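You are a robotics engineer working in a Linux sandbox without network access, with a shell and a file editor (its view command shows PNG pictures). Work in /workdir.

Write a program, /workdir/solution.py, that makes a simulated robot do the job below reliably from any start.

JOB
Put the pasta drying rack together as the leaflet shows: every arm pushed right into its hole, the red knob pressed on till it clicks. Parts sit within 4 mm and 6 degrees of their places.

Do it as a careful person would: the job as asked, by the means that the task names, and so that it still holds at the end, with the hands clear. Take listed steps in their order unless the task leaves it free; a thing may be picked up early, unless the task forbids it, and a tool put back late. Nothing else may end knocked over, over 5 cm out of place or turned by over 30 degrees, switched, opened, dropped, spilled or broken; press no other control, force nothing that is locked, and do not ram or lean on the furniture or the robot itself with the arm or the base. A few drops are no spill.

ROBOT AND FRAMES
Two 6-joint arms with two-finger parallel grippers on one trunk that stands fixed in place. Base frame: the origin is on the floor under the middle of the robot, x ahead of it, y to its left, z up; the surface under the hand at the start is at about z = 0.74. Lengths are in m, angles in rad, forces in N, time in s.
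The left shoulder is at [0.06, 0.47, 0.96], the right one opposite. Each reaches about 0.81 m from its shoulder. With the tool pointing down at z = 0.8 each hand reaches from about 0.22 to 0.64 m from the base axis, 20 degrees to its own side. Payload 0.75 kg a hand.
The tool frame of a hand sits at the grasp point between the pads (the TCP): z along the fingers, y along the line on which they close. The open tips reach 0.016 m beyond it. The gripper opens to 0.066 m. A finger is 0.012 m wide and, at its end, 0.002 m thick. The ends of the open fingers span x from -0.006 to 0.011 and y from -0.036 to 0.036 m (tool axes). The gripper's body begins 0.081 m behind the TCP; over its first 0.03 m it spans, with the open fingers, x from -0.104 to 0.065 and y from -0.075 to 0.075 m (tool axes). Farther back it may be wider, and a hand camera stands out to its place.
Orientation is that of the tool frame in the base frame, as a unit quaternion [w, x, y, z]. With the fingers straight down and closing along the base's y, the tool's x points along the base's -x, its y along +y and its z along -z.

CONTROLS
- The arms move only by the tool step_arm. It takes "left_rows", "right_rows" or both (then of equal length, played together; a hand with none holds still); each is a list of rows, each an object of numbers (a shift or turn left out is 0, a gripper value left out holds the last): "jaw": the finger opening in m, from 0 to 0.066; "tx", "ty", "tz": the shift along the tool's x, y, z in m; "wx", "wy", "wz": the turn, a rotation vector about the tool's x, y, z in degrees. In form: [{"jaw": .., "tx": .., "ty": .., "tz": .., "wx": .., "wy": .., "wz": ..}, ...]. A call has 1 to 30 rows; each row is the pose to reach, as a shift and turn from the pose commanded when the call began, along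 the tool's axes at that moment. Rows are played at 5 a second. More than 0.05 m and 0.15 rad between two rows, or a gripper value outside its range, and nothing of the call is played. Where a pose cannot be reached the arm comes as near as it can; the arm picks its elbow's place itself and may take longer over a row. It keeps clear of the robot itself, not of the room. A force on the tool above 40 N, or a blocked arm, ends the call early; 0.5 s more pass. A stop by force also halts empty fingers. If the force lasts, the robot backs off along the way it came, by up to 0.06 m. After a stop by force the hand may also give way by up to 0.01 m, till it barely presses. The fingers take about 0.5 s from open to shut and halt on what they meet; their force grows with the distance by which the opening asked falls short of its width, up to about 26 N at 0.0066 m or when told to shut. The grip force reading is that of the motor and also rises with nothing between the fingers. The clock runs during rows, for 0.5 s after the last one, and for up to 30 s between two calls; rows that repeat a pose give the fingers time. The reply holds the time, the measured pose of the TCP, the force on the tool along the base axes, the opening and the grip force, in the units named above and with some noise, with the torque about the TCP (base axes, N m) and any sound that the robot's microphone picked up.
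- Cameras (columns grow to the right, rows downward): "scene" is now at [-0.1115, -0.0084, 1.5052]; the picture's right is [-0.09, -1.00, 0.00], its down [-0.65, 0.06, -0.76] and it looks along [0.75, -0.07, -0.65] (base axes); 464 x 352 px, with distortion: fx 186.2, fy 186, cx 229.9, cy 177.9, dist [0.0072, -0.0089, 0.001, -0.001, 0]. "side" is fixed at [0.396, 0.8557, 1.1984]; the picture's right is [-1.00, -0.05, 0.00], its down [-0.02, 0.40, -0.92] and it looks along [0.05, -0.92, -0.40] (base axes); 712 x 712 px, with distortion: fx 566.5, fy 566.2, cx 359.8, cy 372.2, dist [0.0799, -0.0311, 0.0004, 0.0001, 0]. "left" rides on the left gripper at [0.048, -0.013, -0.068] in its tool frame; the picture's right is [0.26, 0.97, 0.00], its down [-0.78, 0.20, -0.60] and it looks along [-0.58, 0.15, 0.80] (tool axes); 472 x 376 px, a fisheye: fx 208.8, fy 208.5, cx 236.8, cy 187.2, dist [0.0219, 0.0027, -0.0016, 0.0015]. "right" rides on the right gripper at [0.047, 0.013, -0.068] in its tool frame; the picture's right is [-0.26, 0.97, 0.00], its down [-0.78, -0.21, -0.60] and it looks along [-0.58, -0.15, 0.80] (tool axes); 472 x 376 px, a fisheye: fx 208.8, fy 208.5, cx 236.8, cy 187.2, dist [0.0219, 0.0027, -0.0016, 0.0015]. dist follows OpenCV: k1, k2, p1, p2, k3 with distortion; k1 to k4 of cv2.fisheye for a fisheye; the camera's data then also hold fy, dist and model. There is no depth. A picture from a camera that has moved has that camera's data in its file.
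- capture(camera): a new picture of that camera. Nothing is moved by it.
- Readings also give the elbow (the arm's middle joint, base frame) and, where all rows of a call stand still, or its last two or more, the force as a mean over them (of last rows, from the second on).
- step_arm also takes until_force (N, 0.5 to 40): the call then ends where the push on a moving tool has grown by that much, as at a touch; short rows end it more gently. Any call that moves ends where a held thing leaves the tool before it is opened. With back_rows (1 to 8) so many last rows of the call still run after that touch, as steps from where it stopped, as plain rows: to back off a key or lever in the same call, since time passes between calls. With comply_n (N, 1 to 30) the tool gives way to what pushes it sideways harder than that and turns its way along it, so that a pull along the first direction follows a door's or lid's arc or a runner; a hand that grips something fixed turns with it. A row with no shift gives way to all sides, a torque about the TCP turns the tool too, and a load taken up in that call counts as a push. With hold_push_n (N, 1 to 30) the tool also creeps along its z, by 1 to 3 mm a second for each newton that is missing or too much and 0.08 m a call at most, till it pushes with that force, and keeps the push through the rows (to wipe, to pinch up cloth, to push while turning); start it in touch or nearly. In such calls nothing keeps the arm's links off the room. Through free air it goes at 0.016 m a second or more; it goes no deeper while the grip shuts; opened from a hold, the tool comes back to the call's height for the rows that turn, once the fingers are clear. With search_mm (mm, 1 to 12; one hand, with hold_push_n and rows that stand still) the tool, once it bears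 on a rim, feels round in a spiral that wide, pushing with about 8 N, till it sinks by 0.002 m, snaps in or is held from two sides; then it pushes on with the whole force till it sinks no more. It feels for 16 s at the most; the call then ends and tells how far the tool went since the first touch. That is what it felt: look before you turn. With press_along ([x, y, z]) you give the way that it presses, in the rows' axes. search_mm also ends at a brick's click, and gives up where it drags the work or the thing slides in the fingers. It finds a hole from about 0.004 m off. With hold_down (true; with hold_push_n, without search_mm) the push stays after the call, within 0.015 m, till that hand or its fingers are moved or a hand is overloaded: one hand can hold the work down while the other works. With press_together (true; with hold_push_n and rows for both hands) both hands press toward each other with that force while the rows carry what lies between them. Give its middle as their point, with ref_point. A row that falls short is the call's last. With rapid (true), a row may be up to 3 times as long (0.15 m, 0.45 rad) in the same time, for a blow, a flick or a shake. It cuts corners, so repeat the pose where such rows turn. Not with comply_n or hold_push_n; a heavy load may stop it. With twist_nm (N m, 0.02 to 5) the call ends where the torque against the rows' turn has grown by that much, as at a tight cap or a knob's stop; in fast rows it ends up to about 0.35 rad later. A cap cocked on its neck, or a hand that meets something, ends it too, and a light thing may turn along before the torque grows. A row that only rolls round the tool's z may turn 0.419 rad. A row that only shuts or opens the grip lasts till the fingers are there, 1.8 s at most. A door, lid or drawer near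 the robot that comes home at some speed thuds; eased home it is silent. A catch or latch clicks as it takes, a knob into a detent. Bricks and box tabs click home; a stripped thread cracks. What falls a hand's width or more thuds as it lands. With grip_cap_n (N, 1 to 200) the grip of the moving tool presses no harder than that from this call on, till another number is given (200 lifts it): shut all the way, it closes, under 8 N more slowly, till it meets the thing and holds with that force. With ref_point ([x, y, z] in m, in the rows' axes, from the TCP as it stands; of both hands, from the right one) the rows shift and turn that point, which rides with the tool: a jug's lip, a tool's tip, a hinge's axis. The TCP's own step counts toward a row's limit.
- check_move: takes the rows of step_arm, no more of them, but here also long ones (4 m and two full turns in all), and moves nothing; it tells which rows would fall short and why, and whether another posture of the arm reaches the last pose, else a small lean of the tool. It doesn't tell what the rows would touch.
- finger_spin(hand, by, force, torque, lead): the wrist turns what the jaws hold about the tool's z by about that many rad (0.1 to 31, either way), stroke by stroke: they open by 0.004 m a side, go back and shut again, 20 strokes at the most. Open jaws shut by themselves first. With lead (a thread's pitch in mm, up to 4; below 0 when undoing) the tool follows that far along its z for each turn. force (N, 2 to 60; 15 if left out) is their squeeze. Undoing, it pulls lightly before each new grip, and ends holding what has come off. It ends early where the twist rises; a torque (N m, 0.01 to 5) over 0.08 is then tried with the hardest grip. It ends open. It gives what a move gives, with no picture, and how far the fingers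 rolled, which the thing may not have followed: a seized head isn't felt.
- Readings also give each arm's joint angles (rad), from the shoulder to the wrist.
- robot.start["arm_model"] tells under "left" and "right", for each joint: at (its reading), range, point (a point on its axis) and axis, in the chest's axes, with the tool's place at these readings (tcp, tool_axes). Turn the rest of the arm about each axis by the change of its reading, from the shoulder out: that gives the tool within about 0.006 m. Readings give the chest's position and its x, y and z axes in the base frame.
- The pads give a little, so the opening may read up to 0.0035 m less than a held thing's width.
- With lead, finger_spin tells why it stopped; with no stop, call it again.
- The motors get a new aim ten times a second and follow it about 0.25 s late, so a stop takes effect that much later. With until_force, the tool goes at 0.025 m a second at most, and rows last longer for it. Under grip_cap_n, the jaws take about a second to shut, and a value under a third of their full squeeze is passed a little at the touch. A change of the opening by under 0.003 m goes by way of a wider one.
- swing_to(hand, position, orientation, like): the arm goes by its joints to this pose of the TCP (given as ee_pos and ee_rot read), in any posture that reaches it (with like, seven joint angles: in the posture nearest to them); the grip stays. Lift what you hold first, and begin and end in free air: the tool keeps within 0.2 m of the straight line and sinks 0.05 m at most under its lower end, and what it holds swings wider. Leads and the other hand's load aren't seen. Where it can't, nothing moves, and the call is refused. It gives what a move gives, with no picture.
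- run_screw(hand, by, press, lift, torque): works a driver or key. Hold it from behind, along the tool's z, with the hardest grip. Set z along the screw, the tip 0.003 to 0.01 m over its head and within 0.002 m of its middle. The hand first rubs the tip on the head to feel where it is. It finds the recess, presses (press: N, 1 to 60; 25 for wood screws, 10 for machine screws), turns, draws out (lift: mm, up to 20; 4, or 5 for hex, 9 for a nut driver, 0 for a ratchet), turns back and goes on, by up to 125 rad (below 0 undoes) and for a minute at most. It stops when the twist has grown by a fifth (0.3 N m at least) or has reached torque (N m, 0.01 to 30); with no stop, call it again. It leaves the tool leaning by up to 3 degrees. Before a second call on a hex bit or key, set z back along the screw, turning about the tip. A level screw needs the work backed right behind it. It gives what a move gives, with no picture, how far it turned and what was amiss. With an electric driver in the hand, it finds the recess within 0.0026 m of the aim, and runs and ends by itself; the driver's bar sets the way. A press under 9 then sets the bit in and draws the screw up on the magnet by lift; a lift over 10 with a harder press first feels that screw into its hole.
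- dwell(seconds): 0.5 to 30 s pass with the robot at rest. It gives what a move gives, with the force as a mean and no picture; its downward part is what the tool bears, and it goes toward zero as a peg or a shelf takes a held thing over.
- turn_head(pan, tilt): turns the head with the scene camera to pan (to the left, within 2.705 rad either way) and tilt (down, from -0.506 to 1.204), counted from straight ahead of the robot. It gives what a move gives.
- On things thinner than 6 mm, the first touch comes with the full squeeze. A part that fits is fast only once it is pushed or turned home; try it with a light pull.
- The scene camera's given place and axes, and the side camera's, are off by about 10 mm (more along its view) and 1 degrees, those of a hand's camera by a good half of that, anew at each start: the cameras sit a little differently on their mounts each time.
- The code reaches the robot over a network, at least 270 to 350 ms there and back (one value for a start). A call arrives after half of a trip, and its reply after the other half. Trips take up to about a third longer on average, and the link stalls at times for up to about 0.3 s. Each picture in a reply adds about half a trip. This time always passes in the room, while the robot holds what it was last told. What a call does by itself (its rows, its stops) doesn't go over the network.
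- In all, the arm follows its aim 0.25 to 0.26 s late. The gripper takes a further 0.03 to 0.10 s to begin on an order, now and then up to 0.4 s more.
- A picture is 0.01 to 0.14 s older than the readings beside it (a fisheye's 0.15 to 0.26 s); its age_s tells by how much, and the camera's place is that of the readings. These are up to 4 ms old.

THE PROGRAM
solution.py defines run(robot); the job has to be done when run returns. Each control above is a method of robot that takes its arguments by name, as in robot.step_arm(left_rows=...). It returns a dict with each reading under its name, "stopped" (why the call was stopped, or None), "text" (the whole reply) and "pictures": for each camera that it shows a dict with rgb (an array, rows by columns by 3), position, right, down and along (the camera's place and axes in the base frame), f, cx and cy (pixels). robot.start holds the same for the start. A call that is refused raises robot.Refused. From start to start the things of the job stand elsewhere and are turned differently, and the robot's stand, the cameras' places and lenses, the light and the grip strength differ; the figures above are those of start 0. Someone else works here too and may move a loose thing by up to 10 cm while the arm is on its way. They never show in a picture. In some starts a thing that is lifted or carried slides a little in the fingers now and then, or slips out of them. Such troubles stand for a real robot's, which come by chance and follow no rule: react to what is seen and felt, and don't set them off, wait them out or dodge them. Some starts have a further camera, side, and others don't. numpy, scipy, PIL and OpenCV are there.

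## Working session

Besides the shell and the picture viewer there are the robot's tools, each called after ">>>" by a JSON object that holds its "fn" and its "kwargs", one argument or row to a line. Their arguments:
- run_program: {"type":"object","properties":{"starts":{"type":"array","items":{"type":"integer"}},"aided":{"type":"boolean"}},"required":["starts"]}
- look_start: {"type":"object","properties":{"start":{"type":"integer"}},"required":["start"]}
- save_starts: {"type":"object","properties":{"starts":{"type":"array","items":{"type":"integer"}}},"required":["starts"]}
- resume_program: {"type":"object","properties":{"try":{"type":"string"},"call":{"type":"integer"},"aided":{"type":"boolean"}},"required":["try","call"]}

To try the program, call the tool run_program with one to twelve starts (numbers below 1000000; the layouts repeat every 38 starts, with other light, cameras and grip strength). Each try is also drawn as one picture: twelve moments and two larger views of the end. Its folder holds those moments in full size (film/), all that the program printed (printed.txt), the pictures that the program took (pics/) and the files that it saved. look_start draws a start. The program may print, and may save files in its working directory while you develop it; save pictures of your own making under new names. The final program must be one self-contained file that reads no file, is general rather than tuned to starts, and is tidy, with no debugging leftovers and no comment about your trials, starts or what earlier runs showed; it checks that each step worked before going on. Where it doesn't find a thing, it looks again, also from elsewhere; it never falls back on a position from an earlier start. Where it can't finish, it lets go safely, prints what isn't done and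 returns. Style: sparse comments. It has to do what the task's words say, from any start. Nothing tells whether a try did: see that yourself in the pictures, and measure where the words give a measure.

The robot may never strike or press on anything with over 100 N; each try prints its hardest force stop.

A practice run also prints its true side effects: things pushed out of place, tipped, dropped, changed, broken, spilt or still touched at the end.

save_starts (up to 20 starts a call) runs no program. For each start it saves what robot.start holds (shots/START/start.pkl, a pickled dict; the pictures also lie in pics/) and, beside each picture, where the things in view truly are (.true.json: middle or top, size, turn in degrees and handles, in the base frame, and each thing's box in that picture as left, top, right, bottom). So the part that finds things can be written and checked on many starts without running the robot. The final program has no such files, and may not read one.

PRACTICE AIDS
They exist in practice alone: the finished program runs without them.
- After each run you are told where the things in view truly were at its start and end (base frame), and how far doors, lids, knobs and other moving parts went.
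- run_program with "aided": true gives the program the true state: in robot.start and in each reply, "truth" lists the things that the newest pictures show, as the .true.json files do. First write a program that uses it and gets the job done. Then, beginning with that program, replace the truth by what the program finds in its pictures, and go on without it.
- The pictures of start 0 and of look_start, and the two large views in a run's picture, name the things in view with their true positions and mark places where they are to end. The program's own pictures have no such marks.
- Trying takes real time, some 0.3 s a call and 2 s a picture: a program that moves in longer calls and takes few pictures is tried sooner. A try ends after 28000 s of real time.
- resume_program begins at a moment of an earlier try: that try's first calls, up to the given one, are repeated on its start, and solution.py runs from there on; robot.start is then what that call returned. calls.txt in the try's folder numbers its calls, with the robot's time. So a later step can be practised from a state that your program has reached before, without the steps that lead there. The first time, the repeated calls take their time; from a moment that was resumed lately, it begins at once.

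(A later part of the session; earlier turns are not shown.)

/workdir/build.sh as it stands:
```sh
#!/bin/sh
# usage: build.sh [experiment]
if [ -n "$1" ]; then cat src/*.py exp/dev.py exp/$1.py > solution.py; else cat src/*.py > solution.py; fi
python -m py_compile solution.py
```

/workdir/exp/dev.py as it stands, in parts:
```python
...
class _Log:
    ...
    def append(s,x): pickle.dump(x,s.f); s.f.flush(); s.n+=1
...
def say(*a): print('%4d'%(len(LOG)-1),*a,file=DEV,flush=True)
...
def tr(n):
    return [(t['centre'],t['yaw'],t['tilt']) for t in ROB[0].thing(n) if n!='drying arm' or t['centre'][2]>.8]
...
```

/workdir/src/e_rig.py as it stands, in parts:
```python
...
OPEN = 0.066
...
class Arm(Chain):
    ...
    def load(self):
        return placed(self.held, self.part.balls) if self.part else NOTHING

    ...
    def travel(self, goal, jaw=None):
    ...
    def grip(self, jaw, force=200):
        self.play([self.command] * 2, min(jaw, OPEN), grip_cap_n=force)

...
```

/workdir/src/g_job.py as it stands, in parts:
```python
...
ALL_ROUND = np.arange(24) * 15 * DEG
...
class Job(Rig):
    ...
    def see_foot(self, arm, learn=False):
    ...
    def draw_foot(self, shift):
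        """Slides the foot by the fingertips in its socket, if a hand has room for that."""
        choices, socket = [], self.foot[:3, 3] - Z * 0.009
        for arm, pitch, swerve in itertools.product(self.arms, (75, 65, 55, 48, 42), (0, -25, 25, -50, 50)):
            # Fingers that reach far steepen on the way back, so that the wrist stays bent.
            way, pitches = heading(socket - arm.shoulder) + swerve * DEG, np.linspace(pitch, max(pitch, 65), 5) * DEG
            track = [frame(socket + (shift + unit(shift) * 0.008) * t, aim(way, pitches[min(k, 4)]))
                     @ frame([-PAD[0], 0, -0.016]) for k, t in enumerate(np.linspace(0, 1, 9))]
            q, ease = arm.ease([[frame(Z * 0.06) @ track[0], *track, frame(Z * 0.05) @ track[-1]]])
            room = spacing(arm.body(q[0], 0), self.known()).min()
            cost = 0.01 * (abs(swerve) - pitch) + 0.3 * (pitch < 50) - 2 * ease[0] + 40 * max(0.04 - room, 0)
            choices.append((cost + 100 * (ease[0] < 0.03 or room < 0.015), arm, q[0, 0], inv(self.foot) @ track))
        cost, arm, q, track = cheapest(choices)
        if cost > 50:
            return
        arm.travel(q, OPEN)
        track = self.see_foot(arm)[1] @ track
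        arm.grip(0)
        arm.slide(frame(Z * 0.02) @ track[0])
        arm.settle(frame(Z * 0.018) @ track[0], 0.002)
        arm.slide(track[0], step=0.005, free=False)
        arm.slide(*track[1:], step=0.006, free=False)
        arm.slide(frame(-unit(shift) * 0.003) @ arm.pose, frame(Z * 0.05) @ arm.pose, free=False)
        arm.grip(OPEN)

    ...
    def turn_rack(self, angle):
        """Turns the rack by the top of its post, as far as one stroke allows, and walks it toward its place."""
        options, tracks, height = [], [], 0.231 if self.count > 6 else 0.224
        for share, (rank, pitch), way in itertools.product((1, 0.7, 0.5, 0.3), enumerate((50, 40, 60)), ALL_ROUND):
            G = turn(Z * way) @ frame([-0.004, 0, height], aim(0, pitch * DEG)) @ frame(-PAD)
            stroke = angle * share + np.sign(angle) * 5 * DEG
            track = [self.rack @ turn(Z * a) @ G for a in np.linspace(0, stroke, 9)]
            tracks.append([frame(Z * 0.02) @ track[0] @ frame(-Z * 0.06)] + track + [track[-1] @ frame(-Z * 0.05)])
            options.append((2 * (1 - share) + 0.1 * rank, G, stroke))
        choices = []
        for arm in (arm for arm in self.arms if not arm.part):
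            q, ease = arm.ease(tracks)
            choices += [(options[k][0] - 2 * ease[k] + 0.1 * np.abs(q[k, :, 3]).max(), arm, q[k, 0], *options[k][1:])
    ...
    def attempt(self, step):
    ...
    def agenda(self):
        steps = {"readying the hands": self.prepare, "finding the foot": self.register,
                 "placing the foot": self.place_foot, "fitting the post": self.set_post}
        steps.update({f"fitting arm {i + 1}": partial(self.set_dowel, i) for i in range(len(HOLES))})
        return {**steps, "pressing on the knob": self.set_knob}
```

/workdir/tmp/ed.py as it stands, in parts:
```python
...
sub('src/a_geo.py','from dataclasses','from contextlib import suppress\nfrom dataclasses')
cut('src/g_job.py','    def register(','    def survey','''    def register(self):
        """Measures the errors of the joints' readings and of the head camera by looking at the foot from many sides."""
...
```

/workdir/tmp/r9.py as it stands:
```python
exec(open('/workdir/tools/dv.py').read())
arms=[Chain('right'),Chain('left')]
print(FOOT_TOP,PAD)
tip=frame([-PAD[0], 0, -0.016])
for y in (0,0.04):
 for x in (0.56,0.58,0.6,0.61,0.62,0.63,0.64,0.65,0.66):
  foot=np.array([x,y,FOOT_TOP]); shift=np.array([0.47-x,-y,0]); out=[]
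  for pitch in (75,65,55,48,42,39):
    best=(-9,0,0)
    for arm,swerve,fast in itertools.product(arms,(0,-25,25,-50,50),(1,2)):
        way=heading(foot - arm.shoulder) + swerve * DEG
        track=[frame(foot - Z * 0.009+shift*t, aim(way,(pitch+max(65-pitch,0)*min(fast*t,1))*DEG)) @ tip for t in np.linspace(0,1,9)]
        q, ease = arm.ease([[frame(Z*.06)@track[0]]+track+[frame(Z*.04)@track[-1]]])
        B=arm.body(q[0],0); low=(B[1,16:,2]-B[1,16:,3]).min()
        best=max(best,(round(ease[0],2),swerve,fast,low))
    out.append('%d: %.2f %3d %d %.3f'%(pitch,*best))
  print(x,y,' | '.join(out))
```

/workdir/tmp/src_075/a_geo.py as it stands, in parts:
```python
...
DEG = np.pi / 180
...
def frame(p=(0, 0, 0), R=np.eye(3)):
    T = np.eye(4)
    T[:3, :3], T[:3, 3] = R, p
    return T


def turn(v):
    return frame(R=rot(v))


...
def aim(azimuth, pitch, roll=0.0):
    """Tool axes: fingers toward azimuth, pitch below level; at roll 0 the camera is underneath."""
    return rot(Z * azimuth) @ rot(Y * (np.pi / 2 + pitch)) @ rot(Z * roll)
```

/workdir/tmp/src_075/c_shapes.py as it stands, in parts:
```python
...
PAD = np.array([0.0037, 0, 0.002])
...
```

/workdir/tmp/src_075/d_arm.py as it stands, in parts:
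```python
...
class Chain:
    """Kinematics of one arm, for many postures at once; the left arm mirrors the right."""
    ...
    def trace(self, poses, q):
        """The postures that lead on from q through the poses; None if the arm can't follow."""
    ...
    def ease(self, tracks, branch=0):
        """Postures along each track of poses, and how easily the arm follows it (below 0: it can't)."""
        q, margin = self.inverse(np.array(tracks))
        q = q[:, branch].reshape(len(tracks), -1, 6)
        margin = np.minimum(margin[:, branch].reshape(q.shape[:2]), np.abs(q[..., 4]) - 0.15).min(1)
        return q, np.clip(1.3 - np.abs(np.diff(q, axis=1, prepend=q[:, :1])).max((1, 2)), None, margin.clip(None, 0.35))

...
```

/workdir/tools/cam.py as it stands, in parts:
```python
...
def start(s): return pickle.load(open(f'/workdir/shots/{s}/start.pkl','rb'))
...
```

```bash
cd /workdir && cat > tmp/r10.py <<'E'
exec(open('/workdir/tools/dv.py').read())
arms=[Chain('right'),Chain('left')]
for x in (0.58,0.6,0.61,0.624,0.635,0.645,0.655,0.665):
  rack=frame([x,0.0,0.746]); out=[]
  for pitch in (50,40,30,22,15):
    best=(0,-9)
    for share in (1,.7,.5,.3,.15):
      stroke=share*np.pi/2+5*DEG; tracks=[]
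      for way in ALL_ROUND:
        G = turn(Z * way) @ frame([-0.004, 0, .224], aim(0, pitch * DEG)) @ frame(-PAD)
        track = [rack @ turn(Z * a) @ G for a in np.linspace(0, stroke, 9)]
        tracks.append([frame(Z * 0.02) @ track[0] @ frame(-Z * 0.06)] + track + [track[-1] @ frame(-Z * 0.05)])
      e=max(a.ease(tracks)[1].max() for a in arms)
      if e>.1 or share==.15: best=(share,e); break
    out.append('%d: %.2f e%.2f'%(pitch,*best))
  print(x,' | '.join(out))
E
python3 tmp/r10.py; cat tools/dv.py; python3 tmp/r9.py
```

```text
0.58 50: 0.15 e0.05 | 40: 0.50 e0.13 | 30: 0.50 e0.10 | 22: 0.30 e0.12 | 15: 0.30 e0.16
0.6 50: 0.15 e-0.03 | 40: 0.30 e0.11 | 30: 0.70 e0.10 | 22: 0.15 e0.18 | 15: 0.15 e0.22
0.61 50: 0.15 e-0.07 | 40: 0.15 e0.11 | 30: 0.50 e0.15 | 22: 0.15 e0.13 | 15: 0.15 e0.19
0.624 50: 0.15 e-0.13 | 40: 0.15 e0.05 | 30: 0.30 e0.14 | 22: 0.15 e0.10 | 15: 0.15 e0.11
0.635 50: 0.15 e-0.18 | 40: 0.15 e0.00 | 30: 0.15 e0.16 | 22: 0.15 e0.09 | 15: 0.15 e0.07
0.645 50: 0.15 e-0.23 | 40: 0.15 e-0.05 | 30: 0.15 e0.11 | 22: 0.15 e0.07 | 15: 0.15 e0.05
0.655 50: 0.15 e-0.27 | 40: 0.15 e-0.09 | 30: 0.15 e0.06 | 22: 0.15 e0.07 | 15: 0.15 e0.04
0.665 50: 0.15 e-0.32 | 40: 0.15 e-0.14 | 30: 0.15 e0.01 | 22: 0.15 e0.10 | 15: 0.15 e0.04
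import sys,glob,pickle,json,time
sys.path.insert(0,'/workdir/tools')
for f in sorted(glob.glob('/workdir/src/[a-y]_*.py')): exec(compile(open(f).read(),f,'exec'))
np.set_printoptions(precision=4, suppress=True, linewidth=170)
import cam
def q2R(q): return Rotation.from_quat([q[1],q[2],q[3],q[0]]).as_matrix()
def tool(o,h): return frame(o[h+'_ee_pos'],q2R(o[h+'_ee_rot']))
def load(run):
    f=open((glob.glob(f'/workdir/runs/{run}/log.pkl')+glob.glob(f'/workdir/runs/{run}*/log.pkl'))[0],'rb'); L=[]
    while True:
        try: x=pickle.load(f)
        except Exception: return L
        if isinstance(x,list): return x
        L.append(x)
def shots(L,c):
    last=None
    for i,l in enumerate(L):
        n,o=l[0],l[2]
        if 'left_ee_pos' in o: last=o
        if n=='capture' and c in o['pictures']: yield i,o['pictures'][c],last,o.get('truth')
def draw(v,items,sc=2,gamma=1):
    im=cv2.resize((255*(v.rgb[...,::-1]/255)**gamma*(0.7+0.3*v.free[...,None])).astype(np.uint8),None,fx=sc,fy=sc,interpolation=cv2.INTER_CUBIC)
    for (shape,T),c in zip(items,[(255,0,0),(0,255,0),(255,255,0),(255,0,255),(0,0,255)]*9):
        for u in v.project(apply(T,shape(v.eye(T))[:,:3])): cv2.circle(im,tuple(int(a) for a in np.clip((u+0.5)*sc,-1e4,1e4)),1,c,-1)
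    return im
def crop(im,c,half,sc):
    c=np.clip((np.array(c)+.5)*sc,0,[im.shape[1],im.shape[0]]).astype(int); return cv2.copyMakeBorder(im,half,half,half,half,0)[c[1]:c[1]+2*half,c[0]:c[0]+2*half]
def sheet(ims,cols,out='/workdir/tmp/a.png',labels=None):
    h=max(i.shape[0] for i in ims); w=max(i.shape[1] for i in ims); S=np.zeros(((len(ims)+cols-1)//cols*h,cols*w,3),np.uint8)
    for k,im in enumerate(ims):
        im=im.copy()
        if labels: cv2.putText(im,str(labels[k]),(3,14),0,0.5,(0,255,0),1)
        S[k//cols*h:k//cols*h+im.shape[0],k%cols*w:k%cols*w+im.shape[1]]=im
    cv2.imwrite(out,S)
def bundle(items,mk,g0,gs,iters=6,scale=None,reaches=(2,2)):
    # items: [view,T,cov,prior,arg]; mk(g,arg)->shape ; shared parameters g
    g=np.array(g0,float); gs=np.array(gs,float); n=len(g)
    for it in range(iters):
        Hs=np.diag(gs**-2.); bs=(g0-g)/gs**2; sh=[]
        for I in items:
            v,T,cov,prior,arg=I; f=v.refine(mk(g,arg),T,cov,reaches,prior); I[1]=T=f.pose; sh.append(f.share); eye=v.eye(T)
            E=mk(g,arg)(eye); uv,nr,pol,J=v.linearise(T,E); off,w,seen=v.probe(uv,nr,pol,2); w=w/(1+(off/0.7)**2)**2
            try: Jg=np.stack([((mk(g+np.eye(n)[i]*1e-6,arg)(eye)[:,:3]-E[:,:3])*J[:,:3]).sum(1)/1e-6 for i in range(n)],1)
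            except ValueError: continue
            A=np.c_[Jg,J]; H=A.T@(A*w[:,None]); b=A.T@(w*off); H[n:,n:]+=inv(cov)*.5; b[n:]+=inv(cov)*.5@gap(T,prior)
            K=H[:n,n:]@inv(H[n:,n:]); Hs+=H[:n,:n]-K@H[n:,:n]; bs+=b[:n]-K@b[n:]
        g=g+np.linalg.solve(Hs,bs); print(it,'share %.3f'%np.mean(sh),(g*(1000 if scale is None else np.array(scale))).round(2))
    print('sd',(np.sqrt(np.diag(inv(Hs)))*0.3*(1000 if scale is None else np.array(scale))).round(2))
    return g
def notes(run): return pickle.load(open((glob.glob(f'/workdir/runs/{run}/notes.pkl')+glob.glob(f'/workdir/runs/{run}*/notes.pkl'))[0],'rb'))
def noteview(L,n):
    c=[k for k in L[n['call']][2]['pictures']][0]; v=View(L[n['call']][2]['pictures'][c],n.get('cam'))
    if 'tool' in n:
        v=v.without(finger_hulls(n['tool'],n['width']))
    return v
def commands(L,upto):
    cmd={s:tool(L[0][2],s) for s in ('left','right')}
    for n,k,o in L[:upto+1]:
        if n=='swing_to': cmd[k['hand']]=frame(k['position'],q2R(k['orientation']))
        for s in cmd:
            if n=='step_arm' and s+'_rows' in k:
                x=k[s+'_rows'][-1]; cmd[s]=cmd[s]@twist(np.array([x.get(a,0) for a in ('tx','ty','tz','wx','wy','wz')])*np.repeat([1,DEG],3))
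    return cmd
def nview(L,n):
    v=View(list(L[n['call']][2]['pictures'].values())[0],n['cam'])
    if 'free' in n: v.free=np.float32(np.unpackbits(n['free'])[:v.free.size].reshape(v.free.shape))
    return v
0.766 [0.0037 0.     0.002 ]
0.56 0 75: -0.19   0 2 0.822 | 65: -0.00   0 2 0.808 | 55: 0.17   0 2 0.792 | 48: 0.16   0 2 0.779 | 42: 0.18  25 1 0.768 | 39: 0.18  25 1 0.763
0.58 0 75: -0.28   0 2 0.822 | 65: -0.16  25 2 0.808 | 55: 0.09   0 2 0.792 | 48: 0.16   0 2 0.779 | 42: 0.12  25 2 0.768 | 39: 0.13  25 2 0.763
0.6 0 75: -0.37   0 2 0.822 | 65: -0.16   0 2 0.808 | 55: -0.01   0 2 0.792 | 48: 0.09   0 2 0.779 | 42: 0.09   0 2 0.768 | 39: 0.06  25 2 0.763
0.61 0 75: -0.41   0 2 0.822 | 65: -0.19   0 2 0.808 | 55: -0.10   0 2 0.792 | 48: 0.05   0 2 0.779 | 42: 0.10   0 2 0.768 | 39: 0.03   0 2 0.763
0.62 0 75: -0.46   0 2 0.821 | 65: -0.24   0 2 0.808 | 55: -0.19  25 2 0.792 | 48: 0.00   0 2 0.779 | 42: 0.07   0 2 0.768 | 39: 0.06   0 2 0.763
0.63 0 75: -0.50   0 2 0.821 | 65: -0.28   0 2 0.808 | 55: -0.19  25 2 0.793 | 48: -0.06   0 2 0.779 | 42: 0.02   0 2 0.768 | 39: 0.04   0 2 0.763
0.64 0 75: -0.55   0 2 0.821 | 65: -0.33   0 2 0.808 | 55: -0.19   0 2 0.792 | 48: -0.21  25 2 0.780 | 42: -0.03   0 2 0.768 | 39: 0.00   0 2 0.763
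0.65 0 75: -0.60   0 2 0.821 | 65: -0.38   0 2 0.808 | 55: -0.19   0 2 0.793 | 48: -0.21  25 2 0.781 | 42: -0.09   0 2 0.768 | 39: -0.05   0 2 0.763
0.66 0 75: -0.64   0 2 0.821 | 65: -0.42   0 2 0.808 | 55: -0.22   0 2 0.793 | 48: -0.21  25 2 0.781 | 42: -0.24  25 2 0.770 | 39: -0.12   0 2 0.763
0.56 0.04 75: -0.14  25 2 0.822 | 65: 0.17   0 2 0.808 | 55: 0.27   0 1 0.792 | 48: 0.25  25 1 0.779 | 42: 0.26  25 1 0.768 | 39: 0.26  25 1 0.763
0.58 0.04 75: -0.14   0 2 0.822 | 65: 0.09   0 2 0.808 | 55: 0.22   0 2 0.792 | 48: 0.20  25 1 0.779 | 42: 0.22  25 1 0.768 | 39: 0.22  25 1 0.763
0.6 0.04 75: -0.21   0 2 0.822 | 65: -0.05   0 2 0.808 | 55: 0.15   0 2 0.792 | 48: 0.18   0 2 0.779 | 42: 0.16  25 1 0.768 | 39: 0.17  25 1 0.763
0.61 0.04 75: -0.26   0 2 0.822 | 65: -0.16  25 2 0.808 | 55: 0.11   0 2 0.792 | 48: 0.17   0 2 0.779 | 42: 0.13  25 1 0.768 | 39: 0.14  25 1 0.763
0.62 0.04 75: -0.31   0 2 0.822 | 65: -0.16  25 2 0.808 | 55: 0.06   0 2 0.792 | 48: 0.14   0 2 0.779 | 42: 0.10  25 1 0.768 | 39: 0.10  25 1 0.763
0.63 0.04 75: -0.35   0 2 0.822 | 65: -0.16   0 2 0.808 | 55: 0.01   0 2 0.792 | 48: 0.10   0 2 0.779 | 42: 0.08   0 2 0.768 | 39: 0.07  25 1 0.763
0.64 0.04 75: -0.40   0 2 0.822 | 65: -0.18   0 2 0.808 | 55: -0.07   0 2 0.792 | 48: 0.06   0 2 0.779 | 42: 0.11   0 2 0.768 | 39: 0.03  25 2 0.763
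0.65 0.04 75: -0.45   0 2 0.821 | 65: -0.23   0 2 0.808 | 55: -0.19  25 2 0.792 | 48: 0.01   0 2 0.779 | 42: 0.07   0 2 0.768 | 39: 0.06   0 2 0.763
0.66 0.04 75: -0.50   0 2 0.821 | 65: -0.28   0 2 0.808 | 55: -0.19  25 2 0.793 | 48: -0.06   0 2 0.779 | 42: 0.03   0 2 0.768 | 39: 0.05   0 2 0.763
```

```bash
cd /workdir && python3 - <<'E'
p='src/g_job.py'; s=open(p).read()
old='''        arm.travel(q, OPEN)
        track = self.see_foot(arm)[1] @ track
        arm.grip(0)
'''
new='''        arm.travel(q, OPEN)
        track = self.see_foot(arm)[1] @ track
        if norm((self.foot[:3, 3] - socket)[:2]) > 0.02 or arm.trace(track, arm.q) is None:
            return
        arm.grip(0)
'''
assert old in s; s=s.replace(old,new)
old='''        """Slides the foot by the fingertips in its socket, if a hand has room for that."""'''
new='''        """Slides the foot by the fingertips in its socket, if a hand has room for that and finds it still in place."""'''
assert old in s; s=s.replace(old,new)
old='''        for share, (rank, pitch), way in itertools.product((1, 0.7, 0.5, 0.3), enumerate((50, 40, 60)), ALL_ROUND):
'''
new='''        pitches = (50, 40, 60) if self.count else (50, 40, 60, 30)
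        for share, (rank, pitch), way in itertools.product((1, 0.7, 0.5, 0.3, 0.15), enumerate(pitches), ALL_ROUND):
'''
assert old in s; s=s.replace(old,new)
open(p,'w').write(s)
E
cat > exp/r1136.py <<'E'
def main(r):
    S=pickle.load(open('/workdir/runs/077_start1136/states.pkl','rb'))
    call=104 if any(t['name']=='rack post' and abs(t['centre'][0]-.624)<.01 for t in r.truth) or r.start['t']>150 else 37
    name,a,st=pickle.loads(S[call])
    j=Job(r); arms=st.pop('arms'); j.__dict__.update(st); j.pan=None
    for arm,d in zip(j.arms,arms):
        arm.__dict__.update(d)
    steps=list(j.agenda().values())
    for s in (steps[4:7] if call==104 else steps[2:3]): j.attempt(s)
    say('FAR',tr('rack foot'))
E
./build.sh r1136; sed -n 36,42p runs/077_start1136/calls.txt | cut -c1-160; sed -n 102,108p runs/077_start1136/calls.txt | cut -c1-160
```

```text
36 65.2 s swing_to
37 67.0 s swing_to
38 68.0 s capture
39 72.6 s swing_to
40 74.6 s swing_to
41 74.9 s capture
42 78.5 s step_arm
102 180.9 s step_arm
103 182.8 s step_arm
104 183.1 s capture
105 186.3 s swing_to
106 188.1 s swing_to
107 190.1 s swing_to
108 192.0 s swing_to
```

>>> {"fn": "resume_program", "kwargs": {
  "try": "077_start1136",
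  "call": 37,
  "aided": true
}}

```text
start 1136: the program ran to its end; ended at 85 s after 10 calls; force stops 0; side effects: none; picture: runs/078_start1136/film.png
truly, at the start (base frame, m): rack foot middle [0.547, 0.029, 0.753], turned 177.0 degrees; rack post middle [0.325, 0.338, 0.862], turned 131.0 degrees; drying arm middle [0.399, 0.28, 0.77], turned -90.0 degrees; drying arm middle [0.397, -0.26, 0.77], turned -111.0 degrees; drying arm middle [0.447, 0.28, 0.77], turned -90.0 degrees; drying arm middle [0.442, -0.277, 0.77], turned -111.0 degrees; drying arm middle [0.495, 0.28, 0.77], turned -90.0 degrees; drying arm middle [0.487, -0.294, 0.77], turned -111.0 degrees; drying arm middle [0.543, 0.28, 0.77], turned -90.0 degrees; drying arm middle [0.531, -0.311, 0.77], turned -111.0 degrees; top knob middle [0.597, -0.406, 0.773], turned 172.0 degrees; drying board middle [0.525, 0.28, 0.756], turned -90.0 degrees; drying board middle [0.513, -0.304, 0.754], turned -111.0 degrees
truly, at the end (base frame, m): rack foot middle [0.623, 0.018, 0.753], turned 176.0 degrees; rack post middle [0.325, 0.338, 0.862], turned 131.0 degrees; drying arm middle [0.399, 0.28, 0.77], turned -90.0 degrees; drying arm middle [0.397, -0.26, 0.77], turned -111.0 degrees; drying arm middle [0.447, 0.28, 0.77], turned -90.0 degrees; drying arm middle [0.442, -0.277, 0.77], turned -111.0 degrees; drying arm middle [0.495, 0.28, 0.77], turned -90.0 degrees; drying arm middle [0.487, -0.294, 0.77], turned -111.0 degrees; drying arm middle [0.543, 0.28, 0.77], turned -90.0 degrees; drying arm middle [0.531, -0.311, 0.77], turned -111.0 degrees; top knob middle [0.597, -0.406, 0.773], turned 172.0 degrees; drying board middle [0.513, -0.304, 0.754], turned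 -111.0 degrees
```

>>> {"fn": "resume_program", "kwargs": {
  "try": "077_start1136",
  "call": 104,
  "aided": true
}}

```text
start 1136: the program ran to its end; ended at 935 s after 425 calls; force stops 0; side effects: none; picture: runs/079_start1136/film.png
truly, at the start (base frame, m): rack foot middle [0.547, 0.029, 0.753], turned 177.0 degrees; rack post middle [0.325, 0.338, 0.862], turned 131.0 degrees; drying arm middle [0.399, 0.28, 0.77], turned -90.0 degrees; drying arm middle [0.397, -0.26, 0.77], turned -111.0 degrees; drying arm middle [0.447, 0.28, 0.77], turned -90.0 degrees; drying arm middle [0.442, -0.277, 0.77], turned -111.0 degrees; drying arm middle [0.495, 0.28, 0.77], turned -90.0 degrees; drying arm middle [0.487, -0.294, 0.77], turned -111.0 degrees; drying arm middle [0.543, 0.28, 0.77], turned -90.0 degrees; drying arm middle [0.531, -0.311, 0.77], turned -111.0 degrees; top knob middle [0.597, -0.406, 0.773], turned 172.0 degrees; drying board middle [0.525, 0.28, 0.756], turned -90.0 degrees; drying board middle [0.513, -0.304, 0.754], turned -111.0 degrees
truly, at the end (base frame, m): rack foot middle [0.488, -0.012, 0.753], turned -79.0 degrees; rack post middle [0.488, -0.013, 0.867], turned -169.0 degrees; drying arm middle [0.422, -0.024, 0.848], turned -170.0 degrees; drying arm middle [0.398, -0.26, 0.77], turned -111.0 degrees; drying arm middle [0.447, 0.28, 0.77], turned -90.0 degrees; drying arm middle [0.443, -0.277, 0.77], turned -111.0 degrees; drying arm middle [0.495, 0.28, 0.77], turned -90.0 degrees; drying arm middle [0.488, -0.294, 0.77], turned -111.0 degrees; drying arm middle [0.477, 0.053, 0.881], turned -81.0 degrees; drying arm middle [0.544, -0.048, 0.865], turned -33.0 degrees; top knob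 middle [0.598, -0.406, 0.773], turned 172.0 degrees; drying board middle [0.525, 0.28, 0.756], turned -90.0 degrees; drying board middle [0.514, -0.305, 0.754], turned -111.0 degrees
```

```bash
cd /workdir && cut -c1-220 runs/078_start1136/dev.txt; grep -E "TURN|turned|TROUBLE|STEP|PUT" runs/079_start1136/dev.txt | cut -c1-200
```

```text
   0 STEP place_foot ()
   2 SURVEY t=68 real=31 foot [0.552 0.028] [([0.547, 0.029, 0.753], 177.0, 0)] {'post': 2, 'arm': 8, 'knob': 1, 'stray arm': 0} {}
   2   place [0.47 0.  ] [0.552 0.028]
   5 MOVED rack foot [0.547 0.029 0.753] [0.615 0.019 0.753] 0
   5    see foot 0.70 5 [ -0.8 -61.6   3.1  -0.1  -0.5   1.3]
   5     foot [0.613 0.02 ] 85 [([0.615, 0.019, 0.753], 176.0, 0)]
   8 SURVEY t=80 real=41 foot [0.624 0.016] [([0.623, 0.018, 0.753], 176.0, 0)] {'post': 2, 'arm': 8, 'knob': 1, 'stray arm': 0} {}
   8   place [0.47 0.  ] [0.624 0.016]
   9 SURVEY t=80 real=43 foot [0.624 0.016] [([0.623, 0.018, 0.753], 176.0, 0)] {'post': 2, 'arm': 8, 'knob': 1, 'stray arm': 0} {}
   9   place [0.47 0.  ] [0.624 0.016]
  10 SURVEY t=80 real=46 foot [0.624 0.016] [([0.623, 0.018, 0.753], 176.0, 0)] {'post': 2, 'arm': 8, 'knob': 1, 'stray arm': 0} {}
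  10 FAR [([0.623, 0.018, 0.753], 176.0, 0)]
  10 END real=46 {'turn_head': 0, 'capture': 5, 'swing_to': 5}
   0 STEP set_dowel (0,)
   6 TURN 35 85 [([0.624, 0.018, 0.867], 86.0, 0)]
  23   turned [0.6211 0.0199] 124 [([0.618, 0.017, 0.867], 124.0, 0)] [([0.618, 0.017, 0.753], -146.0, 0)]
  26 TURN 90 124 [([0.618, 0.017, 0.867], 124.0, 0)]
  43   turned [0.6139 0.0189] 172 [([0.611, 0.016, 0.867], 173.0, 0)] [([0.611, 0.015, 0.753], -97.0, 0)]
  46 TURN -57 172 [([0.611, 0.016, 0.867], 173.0, 0)]
  64   turned [0.6013 0.0223] 111 [([0.597, 0.019, 0.867], 113.0, 0)] [([0.597, 0.019, 0.753], -157.0, 0)]
  66 TURN 90 111 [([0.597, 0.019, 0.867], 113.0, 0)]
  84   turned [0.594  0.0207] 177 [([0.59, 0.018, 0.867], 179.0, 0)] [([0.59, 0.018, 0.753], -90.0, 0)]
  87 TURN -67 177 [([0.59, 0.018, 0.867], 179.0, 0)]
 104   turned [0.5856 0.0264] 128 [([0.581, 0.022, 0.867], 129.0, 0)] [([0.581, 0.022, 0.753], -141.0, 0)]
 157 STEP set_dowel (1,)
 162 TURN -19 129 [([0.589, 0.013, 0.867], 129.0, 0)]
 179   turned [0.5895 0.0206] 108 [([0.586, 0.016, 0.867], 107.0, 0)] [([0.586, 0.016, 0.753], -163.0, 0)]
 181 TURN 90 108 [([0.586, 0.016, 0.867], 107.0, 0)]
 199   turned [0.5765 0.0131] 154 [([0.573, 0.01, 0.867], 156.0, 0)] [([0.573, 0.009, 0.753], -114.0, 0)]
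 202 TURN -39 154 [([0.573, 0.01, 0.867], 156.0, 0)]
 219   turned [0.5686 0.0195] 113 [([0.565, 0.015, 0.867], 115.0, 0)] [([0.565, 0.015, 0.753], -156.0, 0)]
 221 TURN 90 113 [([0.565, 0.015, 0.867], 115.0, 0)]
 239   turned [0.5534 0.0111] 180 [([0.549, 0.008, 0.867], -179.0, 0)] [([0.55, 0.008, 0.753], -89.0, 0)]
 242 TURN -60 180 [([0.549, 0.008, 0.867], -179.0, 0)]
 259   turned [0.5433 0.0165] 116 [([0.539, 0.012, 0.867], 118.0, 0)] [([0.539, 0.012, 0.753], -152.0, 0)]
 311 STEP set_dowel (2,)
 317 TURN 77 118 [([0.547, 0.02, 0.867], 119.0, 0)]
 334   turned [0.5265 0.0098] -162 [([0.524, 0.007, 0.867], -161.0, 0)] [([0.524, 0.007, 0.753], -71.0, 0)]
 337 TURN 90 -162 [([0.524, 0.007, 0.867], -161.0, 0)]
 353   turned [0.5102 0.003 ] -95 [([0.506, 0.0, 0.867], -95.0, 0)] [([0.506, 0.0, 0.753], -5.0, 0)]
 356 TURN -70 -95 [([0.506, 0.0, 0.867], -95.0, 0)]
 377   turned [ 0.4847 -0.0057] -168 [([0.485, -0.005, 0.867], -168.0, 0)] [([0.485, -0.006, 0.753], -78.0, 0)]
```

```bash
cd /workdir && python3 - <<'E'
p='src/g_job.py'; s=open(p).read()
old='''        pitches = (50, 40, 60) if self.count else (50, 40, 60, 30)
'''
new='''        pitches = (50, 40, 60) if self.count else (50, 40, 60, 30)  # flat reaches farthest, but needs a bare post
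'''
assert old in s; s=s.replace(old,new); open(p,'w').write(s)
E
./build.sh && python3 tools/lint.py; awk 'length>120' solution.py | head; cp solution.py tmp/solution_080.py; rm -rf tmp/src_080; cp -r src tmp/src_080; cat tools/endcheck.py
```

```text
unused def run
# usage: endcheck.py < lines "start post_x post_y post_z yaw | x y z yaw ; ... | knob x y z"
import sys,numpy as np
for line in sys.stdin:
    if not line.strip(): continue
    a,b,c=line.split('|'); a=np.array(a.split(),float); D=np.array([r.split() for r in b.split(';')],float); k=np.array(c.split(),float)
    D=D[D[:,2].argsort()]; az=np.radians(a[4]+135*np.arange(8))
    want=np.c_[a[1]+.065*np.cos(az),a[2]+.065*np.sin(az),.848+.0166*np.arange(8)]
    off=np.linalg.norm(D[:,:3]-want,axis=1)*1000; ang=(D[:,3]-np.degrees(az)+90)%180-90
    print(int(a[0]),'n',len(D),'max off %.1f mm'%off.max(),'max radial %.1f'%(1000*(np.linalg.norm(D[:,:2]-a[1:3],axis=1)-.065)).max(),'max angle %.0f'%np.abs(ang).max(),'post z',a[3],'knob %.1f mm'%(1000*np.linalg.norm(k-[a[1],a[2],1.0])))
```

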